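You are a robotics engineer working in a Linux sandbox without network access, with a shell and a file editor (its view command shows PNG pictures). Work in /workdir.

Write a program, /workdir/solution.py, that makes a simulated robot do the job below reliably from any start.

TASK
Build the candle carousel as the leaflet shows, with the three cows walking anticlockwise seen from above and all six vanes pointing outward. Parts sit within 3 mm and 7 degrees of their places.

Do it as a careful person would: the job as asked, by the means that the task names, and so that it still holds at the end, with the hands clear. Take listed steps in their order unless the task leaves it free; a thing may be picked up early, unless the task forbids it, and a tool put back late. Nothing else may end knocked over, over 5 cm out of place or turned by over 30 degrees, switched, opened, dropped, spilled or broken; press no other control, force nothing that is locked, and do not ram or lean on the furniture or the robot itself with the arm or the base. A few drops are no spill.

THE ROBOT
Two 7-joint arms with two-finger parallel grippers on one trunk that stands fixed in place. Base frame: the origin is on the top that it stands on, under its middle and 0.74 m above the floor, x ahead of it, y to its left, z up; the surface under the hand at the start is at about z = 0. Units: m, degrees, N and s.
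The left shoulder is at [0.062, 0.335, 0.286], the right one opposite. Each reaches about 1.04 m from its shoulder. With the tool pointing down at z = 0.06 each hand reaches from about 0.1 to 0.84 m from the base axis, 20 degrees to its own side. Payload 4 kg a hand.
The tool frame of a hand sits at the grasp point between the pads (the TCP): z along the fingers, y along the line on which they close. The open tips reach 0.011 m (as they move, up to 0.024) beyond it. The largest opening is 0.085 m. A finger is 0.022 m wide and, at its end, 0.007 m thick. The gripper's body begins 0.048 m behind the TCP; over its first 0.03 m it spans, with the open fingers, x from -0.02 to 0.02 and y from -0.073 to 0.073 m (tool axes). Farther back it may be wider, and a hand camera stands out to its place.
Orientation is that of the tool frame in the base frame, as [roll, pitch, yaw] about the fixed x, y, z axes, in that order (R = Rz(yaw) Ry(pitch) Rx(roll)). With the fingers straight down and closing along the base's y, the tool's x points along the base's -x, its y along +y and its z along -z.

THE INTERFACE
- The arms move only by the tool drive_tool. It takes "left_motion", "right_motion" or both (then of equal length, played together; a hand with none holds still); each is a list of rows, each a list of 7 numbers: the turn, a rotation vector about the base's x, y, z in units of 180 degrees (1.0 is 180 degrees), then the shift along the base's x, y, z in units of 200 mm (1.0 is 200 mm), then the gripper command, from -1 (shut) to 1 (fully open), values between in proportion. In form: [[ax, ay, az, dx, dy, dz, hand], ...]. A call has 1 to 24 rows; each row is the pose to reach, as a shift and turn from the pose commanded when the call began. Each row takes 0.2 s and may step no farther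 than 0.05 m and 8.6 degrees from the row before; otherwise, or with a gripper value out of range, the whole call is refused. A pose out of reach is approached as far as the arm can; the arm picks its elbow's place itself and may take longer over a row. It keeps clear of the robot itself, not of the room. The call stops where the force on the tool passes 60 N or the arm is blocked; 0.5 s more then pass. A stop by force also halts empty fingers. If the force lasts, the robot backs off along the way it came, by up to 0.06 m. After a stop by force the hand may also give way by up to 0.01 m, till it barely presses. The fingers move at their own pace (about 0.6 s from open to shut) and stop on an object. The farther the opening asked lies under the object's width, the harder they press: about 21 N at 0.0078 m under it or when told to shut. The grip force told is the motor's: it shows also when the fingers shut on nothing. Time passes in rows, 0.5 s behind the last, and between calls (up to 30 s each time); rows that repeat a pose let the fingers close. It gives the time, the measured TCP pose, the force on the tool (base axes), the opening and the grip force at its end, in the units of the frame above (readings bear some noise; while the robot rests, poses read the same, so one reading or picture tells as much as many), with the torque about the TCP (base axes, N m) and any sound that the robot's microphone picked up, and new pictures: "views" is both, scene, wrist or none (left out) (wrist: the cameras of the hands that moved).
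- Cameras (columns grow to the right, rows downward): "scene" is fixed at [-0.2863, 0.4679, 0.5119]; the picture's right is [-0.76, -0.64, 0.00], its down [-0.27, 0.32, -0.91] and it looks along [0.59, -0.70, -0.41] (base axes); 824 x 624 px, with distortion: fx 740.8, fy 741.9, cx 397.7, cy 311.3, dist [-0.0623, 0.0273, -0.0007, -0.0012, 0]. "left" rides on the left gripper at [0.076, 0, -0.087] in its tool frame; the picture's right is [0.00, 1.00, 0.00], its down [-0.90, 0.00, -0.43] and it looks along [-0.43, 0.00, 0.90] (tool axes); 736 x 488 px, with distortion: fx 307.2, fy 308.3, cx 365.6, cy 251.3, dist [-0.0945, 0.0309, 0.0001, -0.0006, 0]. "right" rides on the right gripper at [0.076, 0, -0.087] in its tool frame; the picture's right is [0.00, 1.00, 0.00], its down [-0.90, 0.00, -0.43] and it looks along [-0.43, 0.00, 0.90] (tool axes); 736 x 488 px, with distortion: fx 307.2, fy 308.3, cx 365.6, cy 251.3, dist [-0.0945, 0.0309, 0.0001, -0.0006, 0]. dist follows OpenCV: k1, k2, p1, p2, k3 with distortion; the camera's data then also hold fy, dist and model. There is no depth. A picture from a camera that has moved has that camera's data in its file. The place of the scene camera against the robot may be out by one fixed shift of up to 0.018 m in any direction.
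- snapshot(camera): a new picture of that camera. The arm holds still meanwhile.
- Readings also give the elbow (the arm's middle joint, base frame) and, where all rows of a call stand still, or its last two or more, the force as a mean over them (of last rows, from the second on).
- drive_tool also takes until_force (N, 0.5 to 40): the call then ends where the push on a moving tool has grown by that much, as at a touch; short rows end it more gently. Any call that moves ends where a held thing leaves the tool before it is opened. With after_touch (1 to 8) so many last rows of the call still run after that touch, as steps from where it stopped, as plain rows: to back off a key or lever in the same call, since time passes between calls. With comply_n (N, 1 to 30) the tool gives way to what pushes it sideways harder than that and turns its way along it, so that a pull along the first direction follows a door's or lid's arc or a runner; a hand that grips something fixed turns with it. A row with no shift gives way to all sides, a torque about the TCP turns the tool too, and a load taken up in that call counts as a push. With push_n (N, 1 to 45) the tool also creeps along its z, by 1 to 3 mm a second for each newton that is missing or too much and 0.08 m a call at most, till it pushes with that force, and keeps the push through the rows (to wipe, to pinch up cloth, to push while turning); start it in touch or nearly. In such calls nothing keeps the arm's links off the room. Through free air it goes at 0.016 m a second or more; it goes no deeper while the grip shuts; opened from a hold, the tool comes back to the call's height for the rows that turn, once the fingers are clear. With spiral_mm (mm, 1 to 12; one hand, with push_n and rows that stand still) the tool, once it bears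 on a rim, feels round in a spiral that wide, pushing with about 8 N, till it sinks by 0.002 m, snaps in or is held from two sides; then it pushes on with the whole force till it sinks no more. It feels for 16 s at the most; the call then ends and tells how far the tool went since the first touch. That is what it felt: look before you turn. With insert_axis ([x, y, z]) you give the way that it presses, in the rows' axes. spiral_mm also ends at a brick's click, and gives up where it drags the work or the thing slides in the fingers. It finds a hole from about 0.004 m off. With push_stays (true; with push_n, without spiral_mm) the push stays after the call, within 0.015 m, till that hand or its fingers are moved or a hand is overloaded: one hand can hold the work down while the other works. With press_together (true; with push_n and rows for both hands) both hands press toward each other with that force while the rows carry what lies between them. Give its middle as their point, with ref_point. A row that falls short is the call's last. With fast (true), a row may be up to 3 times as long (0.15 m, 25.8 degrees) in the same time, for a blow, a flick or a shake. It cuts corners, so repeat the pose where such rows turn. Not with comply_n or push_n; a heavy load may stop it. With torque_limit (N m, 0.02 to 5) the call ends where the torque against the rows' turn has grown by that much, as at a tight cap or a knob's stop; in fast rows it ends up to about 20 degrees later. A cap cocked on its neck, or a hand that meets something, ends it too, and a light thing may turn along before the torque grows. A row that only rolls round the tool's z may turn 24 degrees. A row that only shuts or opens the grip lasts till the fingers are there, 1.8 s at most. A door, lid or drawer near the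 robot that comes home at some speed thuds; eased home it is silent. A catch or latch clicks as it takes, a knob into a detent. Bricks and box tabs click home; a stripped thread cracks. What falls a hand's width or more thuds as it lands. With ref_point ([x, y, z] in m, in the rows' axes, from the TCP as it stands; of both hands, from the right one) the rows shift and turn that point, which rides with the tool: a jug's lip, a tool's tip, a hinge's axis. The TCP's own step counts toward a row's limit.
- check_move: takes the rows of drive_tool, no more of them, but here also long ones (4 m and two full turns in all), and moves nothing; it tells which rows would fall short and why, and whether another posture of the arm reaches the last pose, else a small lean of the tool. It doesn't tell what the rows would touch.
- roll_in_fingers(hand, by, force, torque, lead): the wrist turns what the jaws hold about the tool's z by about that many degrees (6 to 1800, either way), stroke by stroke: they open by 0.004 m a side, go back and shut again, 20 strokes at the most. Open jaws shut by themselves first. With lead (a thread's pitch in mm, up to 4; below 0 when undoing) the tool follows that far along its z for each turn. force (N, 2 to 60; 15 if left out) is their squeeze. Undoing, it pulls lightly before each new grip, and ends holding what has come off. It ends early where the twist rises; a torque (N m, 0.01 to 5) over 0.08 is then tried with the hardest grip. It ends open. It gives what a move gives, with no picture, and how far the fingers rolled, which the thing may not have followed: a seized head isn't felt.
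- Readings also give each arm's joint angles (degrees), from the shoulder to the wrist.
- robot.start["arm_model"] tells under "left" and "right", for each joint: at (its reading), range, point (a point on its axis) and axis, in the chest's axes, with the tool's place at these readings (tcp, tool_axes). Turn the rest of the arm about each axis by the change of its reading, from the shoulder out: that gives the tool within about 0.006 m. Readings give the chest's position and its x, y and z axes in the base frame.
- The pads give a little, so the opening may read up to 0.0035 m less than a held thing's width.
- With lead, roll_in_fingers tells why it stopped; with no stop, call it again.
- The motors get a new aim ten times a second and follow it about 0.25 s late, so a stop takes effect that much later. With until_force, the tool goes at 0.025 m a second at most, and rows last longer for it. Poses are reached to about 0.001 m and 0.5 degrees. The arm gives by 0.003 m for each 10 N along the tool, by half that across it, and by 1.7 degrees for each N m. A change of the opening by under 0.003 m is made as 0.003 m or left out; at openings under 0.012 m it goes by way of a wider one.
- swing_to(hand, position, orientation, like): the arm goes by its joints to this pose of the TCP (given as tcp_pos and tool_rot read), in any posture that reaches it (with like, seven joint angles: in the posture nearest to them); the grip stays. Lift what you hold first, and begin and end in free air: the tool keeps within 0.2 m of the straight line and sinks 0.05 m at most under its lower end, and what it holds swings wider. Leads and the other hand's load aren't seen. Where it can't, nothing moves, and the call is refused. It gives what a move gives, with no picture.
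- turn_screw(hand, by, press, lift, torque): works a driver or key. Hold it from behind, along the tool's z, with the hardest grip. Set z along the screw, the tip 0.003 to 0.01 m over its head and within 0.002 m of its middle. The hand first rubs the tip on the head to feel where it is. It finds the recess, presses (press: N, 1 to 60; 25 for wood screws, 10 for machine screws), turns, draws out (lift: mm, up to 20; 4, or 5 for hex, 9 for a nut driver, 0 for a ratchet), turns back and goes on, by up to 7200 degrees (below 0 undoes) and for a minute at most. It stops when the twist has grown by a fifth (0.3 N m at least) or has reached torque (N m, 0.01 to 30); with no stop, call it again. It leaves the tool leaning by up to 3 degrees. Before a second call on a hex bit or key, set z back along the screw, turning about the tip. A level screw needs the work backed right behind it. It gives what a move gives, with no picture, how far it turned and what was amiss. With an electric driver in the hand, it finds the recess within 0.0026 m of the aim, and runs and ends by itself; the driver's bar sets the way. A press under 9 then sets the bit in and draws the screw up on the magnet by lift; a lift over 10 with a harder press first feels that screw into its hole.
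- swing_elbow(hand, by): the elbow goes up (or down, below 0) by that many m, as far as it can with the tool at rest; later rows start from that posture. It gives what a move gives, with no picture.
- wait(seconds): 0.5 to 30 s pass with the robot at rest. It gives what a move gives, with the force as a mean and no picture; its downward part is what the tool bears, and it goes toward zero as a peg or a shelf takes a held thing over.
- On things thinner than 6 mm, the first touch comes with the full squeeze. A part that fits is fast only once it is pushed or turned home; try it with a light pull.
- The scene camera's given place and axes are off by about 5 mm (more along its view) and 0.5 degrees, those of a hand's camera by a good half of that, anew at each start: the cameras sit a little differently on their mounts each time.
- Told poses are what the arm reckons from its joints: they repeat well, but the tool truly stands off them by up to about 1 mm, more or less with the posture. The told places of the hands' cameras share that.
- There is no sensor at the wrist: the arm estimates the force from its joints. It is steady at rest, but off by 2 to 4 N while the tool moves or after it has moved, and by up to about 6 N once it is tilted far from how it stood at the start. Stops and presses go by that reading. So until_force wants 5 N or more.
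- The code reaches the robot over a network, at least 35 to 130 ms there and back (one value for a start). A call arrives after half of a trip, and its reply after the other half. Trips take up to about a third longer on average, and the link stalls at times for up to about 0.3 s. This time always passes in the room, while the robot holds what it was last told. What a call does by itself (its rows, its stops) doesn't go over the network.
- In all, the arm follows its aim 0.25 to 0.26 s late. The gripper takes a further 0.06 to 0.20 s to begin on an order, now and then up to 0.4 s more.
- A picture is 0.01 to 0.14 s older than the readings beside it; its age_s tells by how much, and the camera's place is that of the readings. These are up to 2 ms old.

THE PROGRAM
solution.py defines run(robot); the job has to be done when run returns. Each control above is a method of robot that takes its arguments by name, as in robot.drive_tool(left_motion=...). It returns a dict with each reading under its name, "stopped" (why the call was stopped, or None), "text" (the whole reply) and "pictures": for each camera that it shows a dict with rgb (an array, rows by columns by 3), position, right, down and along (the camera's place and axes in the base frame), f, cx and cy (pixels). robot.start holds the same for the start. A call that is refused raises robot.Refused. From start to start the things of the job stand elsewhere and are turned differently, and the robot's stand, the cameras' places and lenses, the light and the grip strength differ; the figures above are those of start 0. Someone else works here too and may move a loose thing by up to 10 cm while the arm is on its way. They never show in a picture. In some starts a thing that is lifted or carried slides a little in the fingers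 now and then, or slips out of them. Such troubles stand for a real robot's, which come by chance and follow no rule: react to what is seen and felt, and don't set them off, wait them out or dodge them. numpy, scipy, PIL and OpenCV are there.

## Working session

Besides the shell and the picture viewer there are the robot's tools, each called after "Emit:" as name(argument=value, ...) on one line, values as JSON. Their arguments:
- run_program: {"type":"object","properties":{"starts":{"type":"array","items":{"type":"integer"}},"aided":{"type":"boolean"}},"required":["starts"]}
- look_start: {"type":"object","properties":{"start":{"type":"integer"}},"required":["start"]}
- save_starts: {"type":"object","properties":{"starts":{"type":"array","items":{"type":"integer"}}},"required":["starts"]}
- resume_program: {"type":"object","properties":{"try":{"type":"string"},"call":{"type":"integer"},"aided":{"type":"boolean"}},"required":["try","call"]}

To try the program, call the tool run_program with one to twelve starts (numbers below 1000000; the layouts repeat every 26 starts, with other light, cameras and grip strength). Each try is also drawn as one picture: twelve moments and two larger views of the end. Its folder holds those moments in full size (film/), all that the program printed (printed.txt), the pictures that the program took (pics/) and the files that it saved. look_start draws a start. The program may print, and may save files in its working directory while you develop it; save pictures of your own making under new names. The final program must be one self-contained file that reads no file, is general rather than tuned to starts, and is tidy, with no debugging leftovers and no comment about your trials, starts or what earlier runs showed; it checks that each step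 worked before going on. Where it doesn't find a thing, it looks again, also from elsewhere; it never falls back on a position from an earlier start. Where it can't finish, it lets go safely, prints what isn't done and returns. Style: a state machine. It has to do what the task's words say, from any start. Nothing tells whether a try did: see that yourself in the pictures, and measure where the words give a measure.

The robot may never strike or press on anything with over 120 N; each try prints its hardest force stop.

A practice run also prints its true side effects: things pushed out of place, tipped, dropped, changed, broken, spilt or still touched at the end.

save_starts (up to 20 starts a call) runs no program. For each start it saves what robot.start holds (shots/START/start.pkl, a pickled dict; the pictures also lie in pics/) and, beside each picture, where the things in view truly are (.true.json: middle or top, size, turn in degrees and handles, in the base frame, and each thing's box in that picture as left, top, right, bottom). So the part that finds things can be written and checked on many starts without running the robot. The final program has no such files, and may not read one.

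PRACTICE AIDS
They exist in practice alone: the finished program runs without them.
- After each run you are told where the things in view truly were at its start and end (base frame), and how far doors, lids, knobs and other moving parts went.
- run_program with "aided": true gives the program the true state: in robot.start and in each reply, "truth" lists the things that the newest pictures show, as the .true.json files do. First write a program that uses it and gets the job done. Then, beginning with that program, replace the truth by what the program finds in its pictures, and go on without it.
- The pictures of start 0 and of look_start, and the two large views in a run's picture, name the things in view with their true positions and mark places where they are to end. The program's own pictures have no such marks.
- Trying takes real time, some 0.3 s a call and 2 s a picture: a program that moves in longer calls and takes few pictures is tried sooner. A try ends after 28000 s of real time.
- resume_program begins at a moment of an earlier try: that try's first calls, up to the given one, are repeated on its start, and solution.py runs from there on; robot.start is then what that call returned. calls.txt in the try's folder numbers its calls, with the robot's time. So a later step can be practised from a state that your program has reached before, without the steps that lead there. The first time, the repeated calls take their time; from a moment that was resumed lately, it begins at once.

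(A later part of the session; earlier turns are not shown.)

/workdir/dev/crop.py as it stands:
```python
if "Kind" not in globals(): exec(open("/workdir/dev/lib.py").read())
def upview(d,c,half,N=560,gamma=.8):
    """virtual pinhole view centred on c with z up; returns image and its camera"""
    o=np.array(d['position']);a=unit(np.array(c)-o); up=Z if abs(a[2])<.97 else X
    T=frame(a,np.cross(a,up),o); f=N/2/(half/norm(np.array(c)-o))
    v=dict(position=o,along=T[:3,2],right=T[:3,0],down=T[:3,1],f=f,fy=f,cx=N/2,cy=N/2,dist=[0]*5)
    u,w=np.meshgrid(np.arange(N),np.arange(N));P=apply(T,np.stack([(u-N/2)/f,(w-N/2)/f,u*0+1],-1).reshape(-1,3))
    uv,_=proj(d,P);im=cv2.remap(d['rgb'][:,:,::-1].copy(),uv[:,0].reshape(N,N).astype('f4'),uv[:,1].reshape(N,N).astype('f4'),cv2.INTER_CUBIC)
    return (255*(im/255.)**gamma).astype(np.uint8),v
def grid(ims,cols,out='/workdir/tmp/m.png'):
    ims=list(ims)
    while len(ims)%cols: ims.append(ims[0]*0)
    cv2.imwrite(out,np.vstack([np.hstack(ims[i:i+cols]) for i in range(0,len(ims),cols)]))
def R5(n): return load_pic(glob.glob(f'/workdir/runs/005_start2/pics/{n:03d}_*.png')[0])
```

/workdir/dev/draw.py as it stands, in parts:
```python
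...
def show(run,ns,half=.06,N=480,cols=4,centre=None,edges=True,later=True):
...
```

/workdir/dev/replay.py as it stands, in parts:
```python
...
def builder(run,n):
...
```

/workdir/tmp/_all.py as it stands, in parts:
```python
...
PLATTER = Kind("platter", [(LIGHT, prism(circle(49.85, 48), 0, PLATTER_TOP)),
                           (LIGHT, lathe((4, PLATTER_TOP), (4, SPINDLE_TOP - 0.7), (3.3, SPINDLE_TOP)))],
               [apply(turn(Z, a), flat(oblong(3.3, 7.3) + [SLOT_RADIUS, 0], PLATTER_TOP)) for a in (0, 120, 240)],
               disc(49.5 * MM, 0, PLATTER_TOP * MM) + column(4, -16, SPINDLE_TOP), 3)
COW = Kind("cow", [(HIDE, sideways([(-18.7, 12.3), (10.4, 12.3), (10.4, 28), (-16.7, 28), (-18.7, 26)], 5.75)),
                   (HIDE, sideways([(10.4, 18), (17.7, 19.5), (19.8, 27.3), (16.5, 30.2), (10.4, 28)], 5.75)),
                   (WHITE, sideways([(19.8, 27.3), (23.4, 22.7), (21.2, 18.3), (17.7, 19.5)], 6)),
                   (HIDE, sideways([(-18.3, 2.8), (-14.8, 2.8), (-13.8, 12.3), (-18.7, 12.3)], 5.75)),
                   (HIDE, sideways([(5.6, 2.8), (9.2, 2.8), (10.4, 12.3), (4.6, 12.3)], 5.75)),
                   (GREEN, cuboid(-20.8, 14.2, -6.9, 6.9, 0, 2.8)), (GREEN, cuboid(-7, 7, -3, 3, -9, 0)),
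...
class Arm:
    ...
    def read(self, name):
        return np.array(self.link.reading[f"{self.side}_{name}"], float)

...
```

```bash
cd /workdir && grep -v "^\[[0-9]* [0-9]*s [0-9]*r\]    fine" runs/027_start237/log.txt | awk '/DROP hub/{f=1} f' | grep -v "measure 1\|EXAMINE\|CHOOSE" | cut -c1-200 | head -70
```

```text
[779 1219s 1741r] DROP hub left [ 259.99 -137.14  213.69]
[781 1222s 1745r] TROUBLE the hub slipped in the left hand
[781 1222s 1745r] RECOVER 
[783 1224s 1747r] SURVEY 
[835 1340s 1938r] DRAG right cow at [ 277.85 -159.07   54.13] way [45.   77.94  0.  ] cost 9.73 z[-0.53 -0.   -0.85]
[841 1382s 1971r]   sight cow (-0.3 0.5 -0.9 / -0.1 0.9 -0.1) s0.71/c0.58 s0.65/c0.37
[852 1398s 1996r]   sight cow (0.0 0.0 0.0 / 0.0 0.0 0.0) s0.30/c-0.61 s0.49/c-0.53 s0.31/c-0.04
[852 1398s 1996r] TROUBLE the cow is not where it was expected
[852 1398s 1996r] RECOVER 
[853 1400s 1997r] SURVEY 
[903 1516s 2214r] DRAG left cow at [ 277.52 -159.11   54.33] way [45.   77.94  0.  ] cost 13.68 z[-0.53 -0.   -0.85]
[906 1551s 2238r]   sight cow (-0.8 0.2 -1.3 / 1.1 1.5 -0.4) s0.71/c0.57 s0.62/c0.35
[916 1565s 2263r]   sight cow (0.0 0.0 0.0 / 0.0 0.0 0.0) s0.41/c-0.65 s0.37/c-0.63 s0.44/c-0.41
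[916 1565s 2263r] TROUBLE the cow is not where it was expected
[916 1565s 2263r] RECOVER 
[917 1567s 2265r] SURVEY 
[970 1689s 2391r] TROUBLE no cow was found
[970 1689s 2391r] RECOVER 
[970 1689s 2391r] SURVEY 
[1019 1816s 2579r] DRAG right cow at [ 274.08 -150.7    54.44] way [68.94 57.85  0.  ] cost 17.78 z[-0.53 -0.   -0.85]
[1025 1856s 2606r]   sight cow (0.2 1.8 1.1 / 1.0 -0.6 -1.4) s0.75/c0.54 s0.57/c0.29
[1039 1875s 2629r]   sight cow (0.0 0.0 0.0 / 0.0 0.0 0.0) s0.48/c-0.68 s0.48/c-0.57 s0.46/c-0.29
[1039 1875s 2629r] TROUBLE the cow is not where it was expected
[1039 1875s 2629r] RECOVER 
[1040 1877s 2630r] SURVEY 
[1092 1991s 2758r] TROUBLE no cow was found
[1092 1991s 2758r] RECOVER 
[1092 1991s 2758r] SURVEY 
[1138 2109s 2924r] DRAG right cow at [ 273.5  -150.73   54.91] way [68.94 57.85  0.  ] cost 21.83 z[-0.53 -0.   -0.85]
[1144 2149s 2955r]   sight cow (-0.9 1.5 0.6 / 0.8 0.3 -0.2) s0.72/c0.53 s0.55/c0.29
[1158 2168s 2983r]   sight cow (-1.2 -36.6 29.3 / 111.9 98.6 60.0) s0.38/c-0.68 s0.57/c-0.58 s0.60/c0.32
[1158 2168s 2990r] PICK right cow ASIDE at [312.93 -76.67  67.33] up[ 0.28  0.93 -0.22] cost 0.46 w42 o56 z[ 0.   -0.87  0.5 ] x[ 0.   -0.5  -0.87] tip[ 2.35 -5.2  25.1 ]
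[1162 2178s 3000r]   sight cow (0.0 0.0 0.0 / 0.0 0.0 0.0) s0.34/c-0.89 s0.39/c-0.90 s0.62/c-0.28
[1162 2178s 3000r] TROUBLE the cow is not where it was expected
[1162 2178s 3000r] RECOVER 
[1162 2178s 3001r] SURVEY 
[1216 2317s 3138r] PICK left cow ASIDE at [166.04 -48.12   6.59] up[-0.01  1.   -0.03] cost 1.06 w42 o56 z[ 0. -1.  0.] x[ 0. -0. -1.] tip[ 2.35 -3.   22.1 ]
[1220 2335s 3152r]   sight cow (0.3 0.1 -0.5 / -1.8 0.3 1.4) s0.71/c0.75 s0.50/c0.34
[1225 2342s 3159r] LAY_DOWN 
[1238 2356s 3179r]   sight cow (-0.6 -1.1 0.6 / -0.2 0.6 1.7) s0.72/c0.77 s0.52/c0.34
[1238 2356s 3187r] PICK left cow ASIDE at [339.56  54.69   7.37] up[ 0.03  1.   -0.01] cost 0.63 w42 o56 z[ 0. -1.  0.] x[ 0. -0. -1.] tip[ 2.35 -3.   22.1 ]
[1239 2356s 3194r]   sight cow (-0.0 0.0 -0.1 / 0.1 -0.5 -1.3) s0.73/c0.76 s0.51/c0.46
[1244 2371s 3201r] LAY_DOWN 
[1255 2381s 3216r]   sight cow (0.3 -1.2 0.2 / -1.4 0.2 1.1) s0.70/c0.74 s0.52/c0.24 s0.69/c0.74
[1255 2381s 3223r] PICK left cow ASIDE at [339.98  54.58   6.72] up[ 0.03  1.   -0.01] cost 1.28 w35 o49 z[ 0. -1.  0.] x[ 0. -0. -1.] tip[-3.3 -0.5  1.4]
[1258 2391s 3231r]   sight cow (-0.1 0.7 -0.2 / 0.6 -0.4 -1.9) s0.74/c0.73 s0.53/c0.41
[1263 2397s 3238r] LAY_DOWN 
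[1275 2408s 3253r]   sight cow (-0.3 0.3 0.6 / -1.4 0.7 0.6) s0.73/c0.75 s0.51/c0.40
[1275 2408s 3261r] PICK left cow ASIDE at [339.85  54.95   7.81] up[ 0.01  1.   -0.02] cost 1.80 w42 o56 z[ 0.   -0.87  0.5 ] x[ 0.   -0.5  -0.87] tip[ 2.35  1.9  31.39]
[1279 2422s 3271r]   sight cow (0.3 -0.3 -0.0 / 0.4 -0.2 -0.9) s0.72/c0.58 s0.51/c0.22
[1284 2429s 3279r] LAY_DOWN 
[1296 2441s 3295r]   sight cow (-0.0 0.4 -0.2 / -0.1 -0.0 0.0) s0.70/c0.60 s0.51/c0.25 s0.70/c0.60
[1296 2441s 3304r] PICK right cow ASIDE at [340.09  54.95   7.89] up[-0.    1.   -0.02] cost 1.93 w42 o56 z[ 0.   -0.87 -0.5 ] x[ 0.   -0.5   0.87] tip[ 2.35 -0.1  16.27]
[1302 2460s 3320r]   sight cow (0.6 -0.4 0.9 / 0.1 -0.1 0.1) s0.75/c0.03 s0.49/c-0.40
[1307 2466s 3328r] LAY_DOWN 
[1319 2478s 3345r]   sight cow (0.2 0.0 -0.5 / -0.1 -1.0 0.6) s0.77/c0.00 s0.54/c-0.42
[1319 2478s 3351r] PICK right cow ASIDE at [340.44  55.37   7.42] up[-0.    1.   -0.03] cost 1.99 w35 o49 z[ 0.   -0.87 -0.5 ] x[ 0.   -0.5   0.87] tip[-3.3   0.9  -6.16]
[1322 2486s 3358r]   sight cow (-0.3 0.7 0.7 / -0.2 -0.1 0.0) s0.80/c-0.07 s0.56/c-0.44
[1327 2492s 3364r] LAY_DOWN 
[1338 2503s 3379r]   sight cow (0.7 -0.9 0.5 / -1.7 -0.3 0.2) s0.82/c-0.05 s0.54/c-0.41
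[1338 2503s 3384r] PICK left cow ASIDE at [339.22  54.6    7.83] up[ 0.01  1.   -0.02] cost 2.14 w35 o49 z[ 0.   -0.87  0.5 ] x[ 0.   -0.5  -0.87] tip[-3.3   3.07  7.71]
[1344 2519s 3397r]   sight cow (-0.6 -0.1 -1.3 / -0.2 0.4 -0.7) s0.75/c0.53 s0.55/c0.33
[1349 2526s 3405r] LAY_DOWN 
[1361 2536s 3421r]   sight cow (-0.0 0.7 -0.7 / 0.0 0.8 0.4) s0.74/c0.53 s0.61/c0.20
[1361 2536s 3430r] PICK left cow ASIDE at [340.61  54.43   7.62] up[ 0.01  1.   -0.02] cost 4.63 w42 o56 z[ 0. -1.  0.] x[ 0. -0. -1.] tip[ 2.35 -3.   22.1 ]
[1365 2547s 3439r]   sight cow (0.1 -0.4 -0.3 / -0.4 0.5 1.6) s0.74/c0.78 s0.53/c0.40
[1370 2554s 3447r] LAY_DOWN 
[1381 2564s 3462r]   sight cow (0.0 -0.2 -0.2 / -1.2 0.4 0.5) s0.70/c0.76 s0.53/c0.23 s0.71/c0.76
[1381 2564s 3467r] PICK left cow ASIDE at [340.34  54.62   7.78] up[ 0.01  1.   -0.02] cost 5.06 w35 o49 z[ 0. -1.  0.] x[ 0. -0. -1.] tip[-3.3 -3.   1.4]
[1384 2571s 3475r]   sight cow (0.1 0.0 0.1 / 1.5 -0.2 -0.0) s0.70/c0.73 s0.52/c0.28 s0.69/c0.74
```

```bash
cd /workdir && for s in 236; do echo "== $s"; grep -v "r\]    fine\|CHOOSE\|EXAMINE\|RECOVER" runs/027_start$s/log.txt | awk '/PICK .* cow at/{f=1} /PICK .* pillar/{f=0} f' | cut -c1-190 | sed 's/^\[\([0-9]*\) [0-9]*s [0-9]*r\]/\1/' | head -150; done
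```

```text
== 236
187 PICK left cow at [139.33 -78.04  19.79] up[ 0.02 -0.01  1.  ] cost 0.86 w42 o56 z[ 0.    0.26 -0.97] x[ 0.   -0.97 -0.26] tip[ 2.35 -3.28 15.01]
194   sight cow (0.3 -0.5 0.9 / 0.0 0.3 0.1) s0.81/c0.68 s0.60/c0.28
199   measure 1 cow (0.0 0.0 -0.3 / -0.9 0.4 0.3) s0.76/c0.31
199 CARRY seat 3 cost 0.36 w42 o56 z[ 0.01  0.28 -0.96] x[-0.   -0.96 -0.28] tip[ 2.12 -3.64 15.4 ]
200 DROP cow left [241.02 -78.07  84.74]
202 TROUBLE the cow slipped in the left hand
204 SURVEY 
258 PICK left cow at [ 247.24 -184.01   19.58] up[ 0.   -0.02  1.  ] cost 1.11 w42 o56 z[ 0.    0.26 -0.97] x[ 0.   -0.97 -0.26] tip[ 2.35  1.55 16.3 ]
262   sight cow (0.3 -0.6 1.3 / 0.9 -0.4 -0.0) s0.86/c0.63 s0.65/c0.32
267   measure 1 cow (0.4 -0.4 -0.6 / -0.7 -0.2 -0.3) s0.81/c0.66
267 CARRY seat 1 cost 0.51 w42 o56 z[-0.01  0.27 -0.96] x[ 0.   -0.96 -0.27] tip[ 2.45  1.68 17.22]
275   measure 2 cow (0.5 0.3 0.5 / -0.1 -0.2 -0.0) s0.76/c0.29 parent (0.3 -0.0 0.3 / -0.0 -0.2 -0.0) s0.93 | off (0.7 0.6 29.0 / 0.1 -0.2 0.0)
276   STOPPED drive_tool stopped in row 3 (left hand): the held thing left the tool; the commanded pose is now the measured one  
276 TROUBLE the cow slipped in the left hand
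278 SURVEY 
333 PICK left cow at [ 312.76 -102.38   49.7 ] up[-0.92 -0.01  0.4 ] cost 5.60 w12 o18 z[ 0.5   0.   -0.87] x[0.87 0.   0.5 ] tip[ 1.83  0.   19.9 ]
337   sight cow (0.6 -0.2 0.3 / 0.1 -0.1 1.8) s0.81/c0.74 s0.79/c0.62
341   STOPPED drive_tool stopped in row 13 (left hand): the held thing left the tool; the commanded pose is now the measured one  
341 TROUBLE the cow slipped in the left hand
343 SURVEY 
396 PICK left cow at [ 332.46 -111.97   39.53] up[-0.01  1.   -0.02] cost 4.95 w42 o48 z[ 0.   -0.71 -0.71] x[ 0.   -0.71  0.71] tip[ 2.35  6.01 15.38]
399   sight cow (-0.7 1.1 2.1 / 0.7 0.5 0.3) s0.80/c0.70 s0.62/c0.34
402 TROUBLE the left hand shut to 0 mm instead of 42
404 SURVEY 
464 PICK right cow at [ 317.57 -122.86   39.99] up[-0.01  1.   -0.03] cost 5.26 w42 o56 z[ 0.   -0.71 -0.71] x[ 0.   -0.71  0.71] tip[ 2.35  3.18 18.21]
471   sight cow (0.7 0.4 1.2 / 0.5 -0.1 0.6) s0.80/c0.30 s0.64/c-0.02
476   measure 1 cow (0.0 0.3 0.5 / 0.3 0.8 0.2) s0.74/c0.37
476 CARRY seat 1 cost 1.17 w42 o56 z[ 0.   -0.71 -0.7 ] x[-0.01 -0.7   0.71] tip[ 2.56  3.31 17.73]
478   STOPPED swing_to stopped (right hand): the held thing left the tool; the commanded pose is now the measured one [86.12910427947273, 31.9395895233325, 25.163051198535364, 
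478 TROUBLE the cow slipped in the right hand
480 SURVEY 
536 PICK left cow at [ 325.46 -138.58   34.45] up[ 0.06 -0.83 -0.56] cost 6.62 w35 o49 z[0.   0.87 0.5 ] x[ 0.   -0.5   0.87] tip[-3.3  2.6  2.9]
539   sight cow (0.4 -0.8 0.1 / -0.3 -0.2 -3.1) s0.83/c0.76 s0.64/c0.29
544   measure 1 cow (-0.1 0.6 0.5 / 0.8 -0.2 0.4) s0.72/c0.70
544 PASS_ON cost 5.56 w12 o26 z[ 0.71  0.   -0.71] x[-0.71  0.   -0.71] tip[-1.88  0.   17.88]
552   measure 2 cow (-0.4 0.3 0.1 / -1.6 -0.4 -1.3) s0.73/c0.91
555   measure 2 cow (0.2 -1.7 0.6 / -3.4 -0.3 -2.2) s0.75/c0.91
560   measure 1 cow (-0.5 0.2 0.5 / 0.5 -0.2 1.1) s0.72/c0.62
560 CARRY seat 2 cost 1.23 w12 o26 z[ 0.71 -0.02 -0.71] x[-0.71  0.01 -0.71] tip[-1.09 -0.49 17.48]
568   measure 2 cow (-0.1 -0.2 0.1 / 0.5 -0.0 0.2) s0.77/c0.25 parent (0.1 0.9 -0.6 / -0.1 0.1 0.0) s0.92 | off (0.6 0.0 139.7 / 0.3 -0.1 0.3)
570 INSERT 
572   measure 2 cow (-0.8 -0.6 0.0 / 0.1 0.2 -1.0) s0.78/c0.44 parent (0.1 -0.1 -0.2 / -0.0 -0.1 -0.0) s0.93 | off (-0.5 -0.6 17.4 / -0.1 0.2 -1.1)
592   ENTER cow 0 [0. 0. 0.] IN (-0.5 -0.9 -0.2 / -0.1 -0.5 0.2)
592 SQUARE_UP 
594 RELEASE 
598   measure 2 cow (0.7 -0.0 0.8 / -0.1 -0.5 -2.1) s0.74/c0.63 parent (0.2 0.3 0.2 / 0.1 0.0 0.3) s0.93 | off (0.2 -0.7 0.5 / -0.3 -1.0 -2.3)
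598 PICK right cow at [112.88  -9.92  20.44] up[0.01 0.   1.  ] cost 2.81 w42 o56 z[ 0.   -0.71 -0.71] x[ 0.   -0.71  0.71] tip[ 2.35 -2.12 19.98]
605   sight cow (-0.7 0.1 0.6 / 0.2 0.1 0.1) s0.80/c0.78 s0.63/c0.28
610   measure 1 cow (0.6 -0.2 -1.1 / -0.4 1.2 -0.2) s0.82/c0.51
610 CARRY seat 1 cost 1.42 w42 o56 z[ 0.02 -0.71 -0.71] x[-0.01 -0.71  0.71] tip[ 1.5  -2.11 21.26]
620   measure 2 cow (1.1 -1.3 -2.5 / 0.4 -0.7 0.2) s0.76/c0.34 parent (-0.8 -1.0 0.0 / -0.3 0.0 -0.0) s0.92 | off (2.3 -2.6 106.6 / 0.2 -0.8 -0.1)
621   STOPPED drive_tool stopped in row 18 (right hand): the held thing left the tool; the commanded pose is now the measured one  
621 TROUBLE the cow slipped in the right hand
624   measure 1 cow (0.5 2.6 0.1 / -8.0 0.5 3.2) s0.48/c-0.43 s0.48/c-0.43 s0.53/c-0.70
624 PASS_ON cost 8.07 w14 o28 z[-0.87  0.    0.5 ] x[0.5  0.   0.87] tip[-5.6  0.   2.9]
635   measure 2 cow (0.7 0.5 10.5 / -1.0 0.6 -3.3) s0.49/c-0.55 s0.49/c-0.55 s0.50/c-0.41
636   STOPPED drive_tool stopped in row 8 (left hand): the force on the tool changed by as much as was asked; the commanded pose now lies on the row's line, as far along as the
637   STOPPED drive_tool stopped in row 3 (left hand): the force on the tool changed by as much as was asked; the commanded pose now lies on the row's line, as far along as the
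637 TROUBLE the left hand met something
639   measure 1 cow (-2.4 -0.7 3.2 / 1.2 0.8 1.7) s0.53/c-0.47 s0.53/c-0.47 s0.51/c-0.44
639 PASS_ON cost 9.94 w35 o49 z[ 0.    0.87 -0.5 ] x[0.   0.5  0.87] tip[-3.3  -0.9  -6.16]
644   measure 2 cow (-19.8 33.4 46.7 / 45.1 -18.4 -10.3) s0.64/c-0.22 s0.47/c-0.67 s0.64/c-0.22
644 TROUBLE the cow has shifted in the fingers
646   measure 1 cow (-0.9 3.1 -4.1 / -6.7 -4.2 2.6) s0.63/c-0.36
646 LAY_DOWN 
646 TROUBLE there is no room for the cow
647 LAY_DOWN 
647 TROUBLE there is no room for the cow
648 LAY_DOWN 
648 TROUBLE there is no room for the cow
650   STOPPED drive_tool stopped in row 16 (right hand): the force on the tool changed by as much as was asked; the commanded pose now lies on the row's line, as far along as t
652 SURVEY 
704 PICK right cow ASIDE at [ 370.98 -163.84   18.33] up[ 0.07 -0.64 -0.77] cost 2.21 w35 o49 z[0.   0.71 0.71] x[ 0.   -0.71  0.71] tip[-3.3   0.35  1.75]
710   sight cow (-0.1 -0.8 -0.9 / -0.1 -0.4 0.5) s0.74/c0.82 s0.59/c0.30
715   measure 1 cow (0.1 -0.8 0.0 / 0.5 -0.4 1.6) s0.77/c0.75
715 LAY_DOWN 
718   measure 1 cow (-0.2 1.7 -0.7 / 0.5 -0.0 0.5) s0.75/c0.91
728   sight cow (4.2 28.4 1.6 / 48.6 -5.6 0.1) s0.59/c0.85 s0.58/c0.48 s0.82/c0.85
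728 PICK left platter at [328.02  75.59  90.29] up[-0.12 -0.01  0.99] cost 0.75 w8 o22 z[ 0.  0. -1.] x[ 0.71 -0.71  0.  ] tip[  0.   0. 100.]
734   sight platter (-0.2 0.1 -0.3 / -0.1 -0.2 -0.1) s0.91/c0.87
739   measure 1 platter (0.9 0.1 0.8 / 0.1 -0.0 -0.0) s0.82/c0.76
739 CARRY seat 0 cost 0.23 w8 o22 z[ 0.  0. -1.] x[ 0.7  -0.71  0.  ] tip[-0.74  0.38 99.12]
746   measure 2 platter (-0.2 0.7 0.4 / 0.1 -0.2 0.1) s0.88/c0.83 parent (-0.2 -0.1 0.5 / 0.1 -0.1 -0.0) s0.83 | off (-0.3 0.8 31.5 / 0.1 -0.0 0.2)
747 INSERT 
749   measure 2 platter (-0.0 -0.2 -0.3 / -0.0 0.1 0.0) s0.89/c0.85 parent (-0.0 -0.0 -0.2 / -0.1 -0.1 0.0) s0.81 | off (0.0 0.8 19.7 / 0.3 0.1 0.2)
780   ENTER platter 0 [0. 0. 0.] IN (-0.4 0.4 -0.1 / 0.1 0.1 0.1)
780 RELEASE 
784   measure 2 platter (0.6 -0.0 -0.4 / -0.1 0.0 -0.0) s0.91/c0.91 parent (0.2 0.2 -0.3 / 0.0 0.0 -0.0) s0.84 | off (-0.1 0.3 -0.2 / -0.0 0.1 0.1)
784 PICK left cow at [396.08 254.07   8.34] up[-0.01 -1.   -0.03] cost 6.57 w35 o49 z[ 0.  1. -0.] x[ 0. -0. -1.] tip[-3.3  3.   1.4]
790   sight cow (0.5 0.7 -1.0 / 0.3 -0.1 -0.2) s0.74/c0.69 s0.56/c0.45
795   measure 1 cow (0.7 -0.3 1.6 / -0.4 -3.7 -1.0) s0.71/c0.59
795 PASS_ON cost 5.39 w12 o26 z[-0.71  0.   -0.71] x[-0.71  0.    0.71] tip[-6.12  0.   17.88]
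802   measure 2 cow (0.1 -0.2 2.0 / 0.1 1.5 0.8) s0.75/c0.64
805   measure 2 cow (0.1 1.2 1.1 / -0.8 0.1 -0.4) s0.72/c0.69
810   measure 1 cow (-0.7 0.2 2.8 / 0.1 2.6 -0.5) s0.69/c-0.36
810 CARRY seat 2 cost 1.80 w12 o16 z[-0.67 -0.01 -0.74] x[-0.74 -0.01  0.67] tip[-6.53  0.26 14.33]
820   measure 2 cow (1.2 3.9 -1.0 / 6.2 -4.0 1.5) s0.63/c-0.54 parent (0.1 -0.9 0.8 / -0.1 -0.0 -0.2) s0.92 | off (1.4 3.7 138.0 / 6.2 -4.0 1.7) s0.56/c-0.55+0.92 s0.63/c-0.54+
822 INSERT 
824   measure 2 cow (-0.7 -2.1 -4.7 / -5.9 1.4 0.8) s0.58/c0.17 parent (0.0 -0.4 -0.1 / -0.1 -0.0 0.3) s0.88 | off (-0.6 -2.8 12.6 / -5.8 1.1 0.8) s0.58/c0.17+0.88 s0.53/c0.52+
846   ENTER cow 0 [0. 0. 0.] rim (0.0 -0.8 12.2 / 0.1 -0.2 -0.2)
848   measure 2 cow (0.4 0.0 0.2 / 0.0 -0.3 -0.4) s0.66/c0.04 parent (-0.2 -0.0 0.1 / -0.0 -0.0 -0.0) s0.92 | off (0.2 -0.7 12.4 / 0.1 -0.5 -0.5)
864   ENTER cow 0 [0. 0. 0.] IN (0.6 0.5 1.4 / -0.4 0.5 0.4)
864 SQUARE_UP 
864 RELEASE 
868   measure 2 cow (0.0 -0.8 -1.1 / -0.0 -1.3 -0.1) s0.74/c0.39 parent (0.2 0.1 -0.2 / 0.0 0.0 1.2) s0.91 | off (0.2 -0.4 0.5 / -0.3 -0.8 -1.0)
868 PICK left cow at [147.48 -85.16   6.97] up[-0.01 -1.   -0.01] cost 6.92 w35 o49 z[ 0.    0.97 -0.26] x[0.   0.26 0.97] tip[-3.3  -1.33 -5.49]
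879   sight cow (-0.3 -1.0 0.1 / -0.0 0.4 0.1) s0.81/c0.42 s0.60/c0.07
884   measure 1 cow (0.0 -0.7 0.3 / -0.6 0.4 -0.2) s0.72/c0.31
884 PASS_ON cost 5.61 w42 o56 z[ 0.   -0.71 -0.71] x[ 0.   -0.71  0.71] tip[ 2.35 -2.12 19.98]
892   measure 2 cow (0.6 0.6 0.9 / -0.2 -0.6 -0.0) s0.73/c0.73
895   measure 2 cow (0.3 2.0 -0.1 / -0.0 -0.8 -0.4) s0.72/c0.66
900   measure 1 cow (-0.7 0.0 -0.5 / 0.1 1.6 0.0) s0.73/c0.33
900 CARRY seat 1 cost 1.49 w42 o56 z[ 0.02 -0.71 -0.71] x[-0.02 -0.71  0.71] tip[ 2.63 -1.94 20.37]
911   measure 2 cow (0.6 -0.9 0.6 / -1.1 0.7 -0.1) s0.81/c0.27 parent (0.1 -0.2 -0.4 / -0.1 -0.0 -0.1) s0.90 | off (0.4 -1.0 120.0 / -1.1 0.7 0.2)
912   STOPPED drive_tool stopped in row 12 (right hand): the force on the tool changed by as much as was asked; the commanded pose now lies on the row's line, as far along as t
913 INSERT 
915   measure 2 cow (0.6 -0.0 -0.1 / -0.6 -4.4 0.3) s0.70/c0.10 parent (-0.3 0.0 0.0 / 0.1 0.0 0.0) s0.80 | off (0.7 -0.3 16.9 / -0.6 -4.3 0.3) s0.75/c0.17+0.58 s0.70/c0.10+0.8
936   ENTER cow 0 [0. 0. 0.] IN (0.3 -0.2 1.7 / -0.7 -0.5 -0.5)
936 SQUARE_UP 
937 RELEASE 
941   measure 2 cow (1.3 -0.5 -1.4 / 0.3 -5.4 -0.3) s0.59/c0.19 parent (-0.2 -0.2 0.5 / -0.2 0.0 -0.3) s0.77 | off (2.0 -0.7 0.0 / -0.2 -6.1 -0.1) s0.59/c0.19+0.77 s0.84/c0.56 
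941 PICK right cow at [132.13 220.68   7.28] up[-0.01  1.   -0.03] cost 7.40 w35 o41 z[ 0.   -0.97  0.26] x[ 0.   -0.26 -0.97] tip[-3.3  -0.48  1.53]
947   sight cow (0.9 0.2 -0.4 / -0.7 0.1 0.2) s0.75/c0.67 s0.62/c0.31
952   measure 1 cow (0.8 1.0 1.1 / 0.1 -4.2 0.3) s0.76/c0.63
952 PASS_ON cost 6.96 w42 o56 z[ 0.    0.71 -0.71] x[ 0.   -0.71 -0.71] tip[ 2.35  2.12 19.98]
960   measure 2 cow (-0.5 -0.9 3.3 / 0.8 -0.5 0.3) s0.77/c0.45
963   measure 2 cow (-0.9 -2.0 -0.1 / -0.3 -0.3 -0.7) s0.76/c0.41
968   measure 1 cow (-0.4 0.0 -0.4 / 0.1 0.0 -1.0) s0.81/c0.46
968 CARRY seat 3 cost 1.38 w42 o56 z[-0.02  0.71 -0.71] x[ 0.02 -0.71 -0.71] tip[ 3.07  1.96 20.13]
974   STOPPED swing_to stopped (left hand): the held thing left the tool; the commanded pose is now the measured one [75.06762379548297, 28.050488975441095, -27.62106185171413,
974 TROUBLE the cow slipped in the left hand
976 SURVEY 
1026 PICK left cow at [360.93 188.51  13.94] up[ 0.3  -0.95 -0.04] cost 6.88 w35 o49 z[ 0.  1. -0.] x[ 0. -0. -1.] tip[-3.3  0.5  1.4]
1029   sight cow (-0.8 -0.4 -0.4 / 1.3 0.8 -1.0) s0.82/c0.79 s0.63/c0.48
1034   measure 1 cow (-0.7 0.2 1.3 / 0.5 -6.4 -0.5) s0.73/c0.70
1034 PASS_ON cost 5.52 w12 o26 z[ 0.71  0.   -0.71] x[0.71 0.   0.71] tip[ 1.66  0.   21.41]
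1043   measure 2 cow (0.4 0.3 0.7 / -1.0 -0.9 1.2) s0.71/c0.62
1046   measure 2 cow (0.4 1.3 1.5 / 0.6 0.0 -0.1) s0.72/c0.56
1051   measure 1 cow (-0.5 0.3 -0.2 / 0.7 0.5 0.2) s0.75/c0.06
1051 CARRY seat 3 cost 1.90 w12 o26 z[ 0.71 -0.01 -0.7 ] x[0.7  0.   0.71] tip[ 2.   -0.2  21.33]
1069   measure 2 cow (1.2 -0.1 2.1 / 0.3 -2.4 -0.2) s0.72/c-0.31 parent (-0.8 0.4 0.0 / -0.4 0.2 0.2) s0.90 | off (2.1 0.1 140.6 / 0.9 -2.3 -0.4)
1071 INSERT 
1073   measure 2 cow (0.0 0.0 -1.4 / -1.1 1.9 -1.0) s0.70/c-0.28 parent (0.0 -1.0 -0.2 / -0.3 0.0 -0.1) s0.85 | off (-0.7 1.0 15.5 / -0.7 2.3 -0.8)
1101   ENTER cow 0 [0. 0. 0.] IN (0.1 -1.0 0.4 / -0.6 -0.0 0.7)
1101 SQUARE_UP 
1101 RELEASE 
1105   measure 2 cow (-0.1 1.0 -0.2 / 0.0 -0.4 0.5) s0.72/c0.05 parent (0.4 0.1 -0.2 / 0.0 -0.1 -0.2) s0.90 | off (-0.1 -0.3 0.4 / -0.6 -0.3 1.4)
```

```bash
cd /workdir && export OPENBLAS_NUM_THREADS=1 && cat dev/draw.py | head -40; cat dev/tl.py | head -40; ls runs/027_start236/snap0{27,61,62,63}* | tr '\n' ' '
```

```text
exec(open('/workdir/dev/crop.py').read())
_L={}
def mkview(d,side=None,width=.085,lens=None):
    if lens is None:
        k=(round(d['f'],3),round(d['cx'],3),side); lens=_L.setdefault(k,None) or Lens(d); _L[k]=lens
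    tool=pic_pose(d)@inverse(CAMERA)
    return View(lens,d,finger_solids(width).grown(.003).at(tool))
def overlay(v,things,c,half,N=480,gamma=.75,edges=True,img=None):
    """crop round c with the visible edge points of things [(shape,pose)]"""
    (u,),(z,)=v.project(np.array([c])); r=half*v.lens.focal/max(z,.03); k=N/2/r
    M=np.array([[k,0,N/2-k*u[0]],[0,k,N/2-k*u[1]]]); im=cv2.warpAffine((v.rgb if img is None else img)[:,:,::-1],M,(N,N),flags=cv2.INTER_CUBIC)
    im=(255*(im/255.)**gamma).astype(np.uint8)
    for i,(s,T) in enumerate(things if edges else []):
        e=Edges(v,s,T,things[:i]+things[i+1:],2,1.5); t,w=e.match(np.zeros(len(e.points)),.6)
        for p,ww in zip(e.pixels,w):
            q=np.rint(8*(M[:,:2]@p+M[:,2])).astype(int); cv2.circle(im,tuple(q.tolist()),8,(0,255,0) if ww>.5 else (255,80,255),-1,cv2.LINE_AA,3)
    return im
def calls(run):
    f=open(f'/workdir/runs/{run}/calls.pkl','rb');o=[]
    while True:
        try:o.append(pickle.load(f))
        except EOFError:return o
def snap(run,n):
    """view, things, data of a saved snapshot"""
    d=pickle.load(open(f'/workdir/runs/{run}/snap{n:04d}.pkl','rb'));st=d['state'];i=int(d['side']=='right')
    class R: start=dict(load_start(0),**d['reading'])
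    b=Builder(R);K={k.name:k for k in list(globals().values()) if isinstance(k,Kind)}
    b.scene.things=[Thing(K[n],T) for n,T in st['things']];h=b.hands[i];h.lens.offset,h.lens.table_tone=st['lens'][i],st['tones'][i]
    b.link.call=lambda *a,**k:{'pictures':{d['side']:d['picture']}}
    return h.look(),b.scene.things,d
def snaps(run): return [int(f[-8:-4]) for f in sorted(glob.glob(f'/workdir/runs/{run}/snap*.pkl'))]
def show(run,ns,half=.06,N=480,cols=4,centre=None,edges=True,later=True):
    ims=[];al=snaps(run)
    for n in ns:
        v,th,d=snap(run,n);held=[h['part'] for h in d['state']['hands'] if h['part'] is not None]
        tool=v.told@inverse(CAMERA);c=centre if centre is not None else th[held[0]].middle if held else min((t.middle for t in th if t.kind in PARTS),key=lambda m:norm(m-apply(tool,.06*Z)))
        img=v.rgb.copy();m=v.range<v.project(c)[1]+.005;img[m]=(img[m]*.75+[0,0,50]).astype('u1')
        im=overlay(v,[(t.shape,t.place) for t in th if norm(t.middle-c)<.13 and t.kind is not LEAFLET],c,half,N,edges=edges,img=img);cv2.putText(im,f"{n} {d['side']}",(5,18),0,.6,(0,255,255),2);ims.append(im)
    grid(ims,min(cols,len(ims)))
# timeline of a final-build run: python3 dev/tl.py RUN t0 t1 ; sheet: python3 dev/tl.py RUN pics n n n
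import json,glob,sys,numpy as np,cv2
run=sys.argv[1];T={int(l.split()[0]):float(l.split()[1]) for l in open(f'/workdir/runs/{run}/calls.txt')}
P={int(f.split('/')[-1].split('_')[0]):f for f in glob.glob(f'/workdir/runs/{run}/pics/*.json') if 'true' not in f}
if sys.argv[2]=='pics':
    ims=[]
    for n in map(int,sys.argv[3:]):
        im=cv2.imread(P[n][:-4]+'png');im=(255*(im/255)**.7).astype('u1');cv2.putText(im,f"{n} {P[n].split('_')[-1][:-5]}",(5,22),0,.8,(0,255,255),2);ims.append(im)
    c=2 if len(ims)<=4 else 3;ims+=[ims[0]*0]*(-len(ims)%c)
    im=np.vstack([np.hstack(ims[k:k+c]) for k in range(0,len(ims),c)]);s=min(1,1650/im.shape[1]);cv2.imwrite('/workdir/tmp/m.png',cv2.resize(im,None,fx=s,fy=s,interpolation=cv2.INTER_AREA))
else:
    out=[];sv=None
    for n in sorted(P):
        t=T.get(n,T.get(n-1,0))
        if float(sys.argv[2])<=t<=float(sys.argv[3]):
            d=json.load(open(P[n]));p=np.array(d['position'])
            if abs(p[2]-.35)<.004:
                if not sv: sv=[n,n,t];out.append(sv)
                sv[1]=n
            else:
                sv=None;out.append(f"{n}{P[n].split('_')[-1][0]}@{t:.0f}({p[0]*100:.0f},{p[1]*100:.0f},{p[2]*100:.0f})")
    print(' '.join(o if isinstance(o,str) else f'\n[SURVEY {o[0]}-{o[1]} @{o[2]:.0f}]\n' for o in out))
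runs/027_start236/snap0274.pkl runs/027_start236/snap0275.pkl runs/027_start236/snap0610.pkl runs/027_start236/snap0619.pkl runs/027_start236/snap0620.pkl runs/027_start236/snap0624.pkl runs/027_start236/snap0634.pkl runs/027_start236/snap0635.pkl runs/027_start236/snap0639.pkl 
```

```bash
cd /workdir && export OPENBLAS_NUM_THREADS=1 && cat > tmp/a.py <<'EOF'
exec(open('/workdir/dev/replay.py').read())
run='027_start236'
show(run,[274,275,337,399,471,619,620,624],half=.11,N=400,centre=np.array([.298,-.084,.07]),edges=False)
for n in (258,333,396,464,598):
    b=builder(run,n);print(n)
    for t in b.scene.things:
        if t.kind in (COW,PLATTER): print(f'  {t.kind.name:9s}',t.middle*1e3,'up',t.place[2,:3])
EOF
timeout 560 python3 tmp/a.py
```

```text
258
  platter   [299.47 -83.85  94.7 ] up [-0.  0.  1.]
  cow       [112.56 -10.35  19.73] up [ 0.01 -0.01  1.  ]
  cow       [ 247.24 -184.01   19.58] up [ 0.   -0.02  1.  ]
  cow       [147.45 -85.58   6.54] up [-0.01 -1.   -0.02]
333
  platter   [299.34 -83.85  95.08] up [0. 0. 1.]
  cow       [113.07 -10.33  20.46] up [ 0.02 -0.01  1.  ]
  cow       [147.48 -85.35   6.98] up [-0.   -1.   -0.03]
  cow       [ 312.76 -102.38   49.7 ] up [-0.92 -0.01  0.4 ]
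396
  platter   [299.31 -83.49  94.91] up [0. 0. 1.]
  cow       [112.71 -10.17  19.61] up [ 0.02 -0.    1.  ]
  cow       [147.44 -85.54   6.41] up [-0.01 -1.   -0.01]
  cow       [ 332.46 -111.97   39.53] up [-0.01  1.   -0.02]
464
  platter   [299.65 -83.76  94.93] up [0. 0. 1.]
  cow       [112.98 -10.04  20.2 ] up [0.02 0.01 1.  ]
  cow       [147.3  -85.4    6.46] up [-0.02 -1.   -0.01]
  cow       [ 317.57 -122.86   39.99] up [-0.01  1.   -0.03]
598
  platter   [300.22 -83.89  95.03] up [0. 0. 1.]
  cow       [112.88  -9.92  20.44] up [0.01 0.   1.  ]
  cow       [147.35 -85.22   7.18] up [-0.01 -1.   -0.01]
  cow       [314.58 -55.54  44.71] up [ 0.02 -0.01  1.  ]
```

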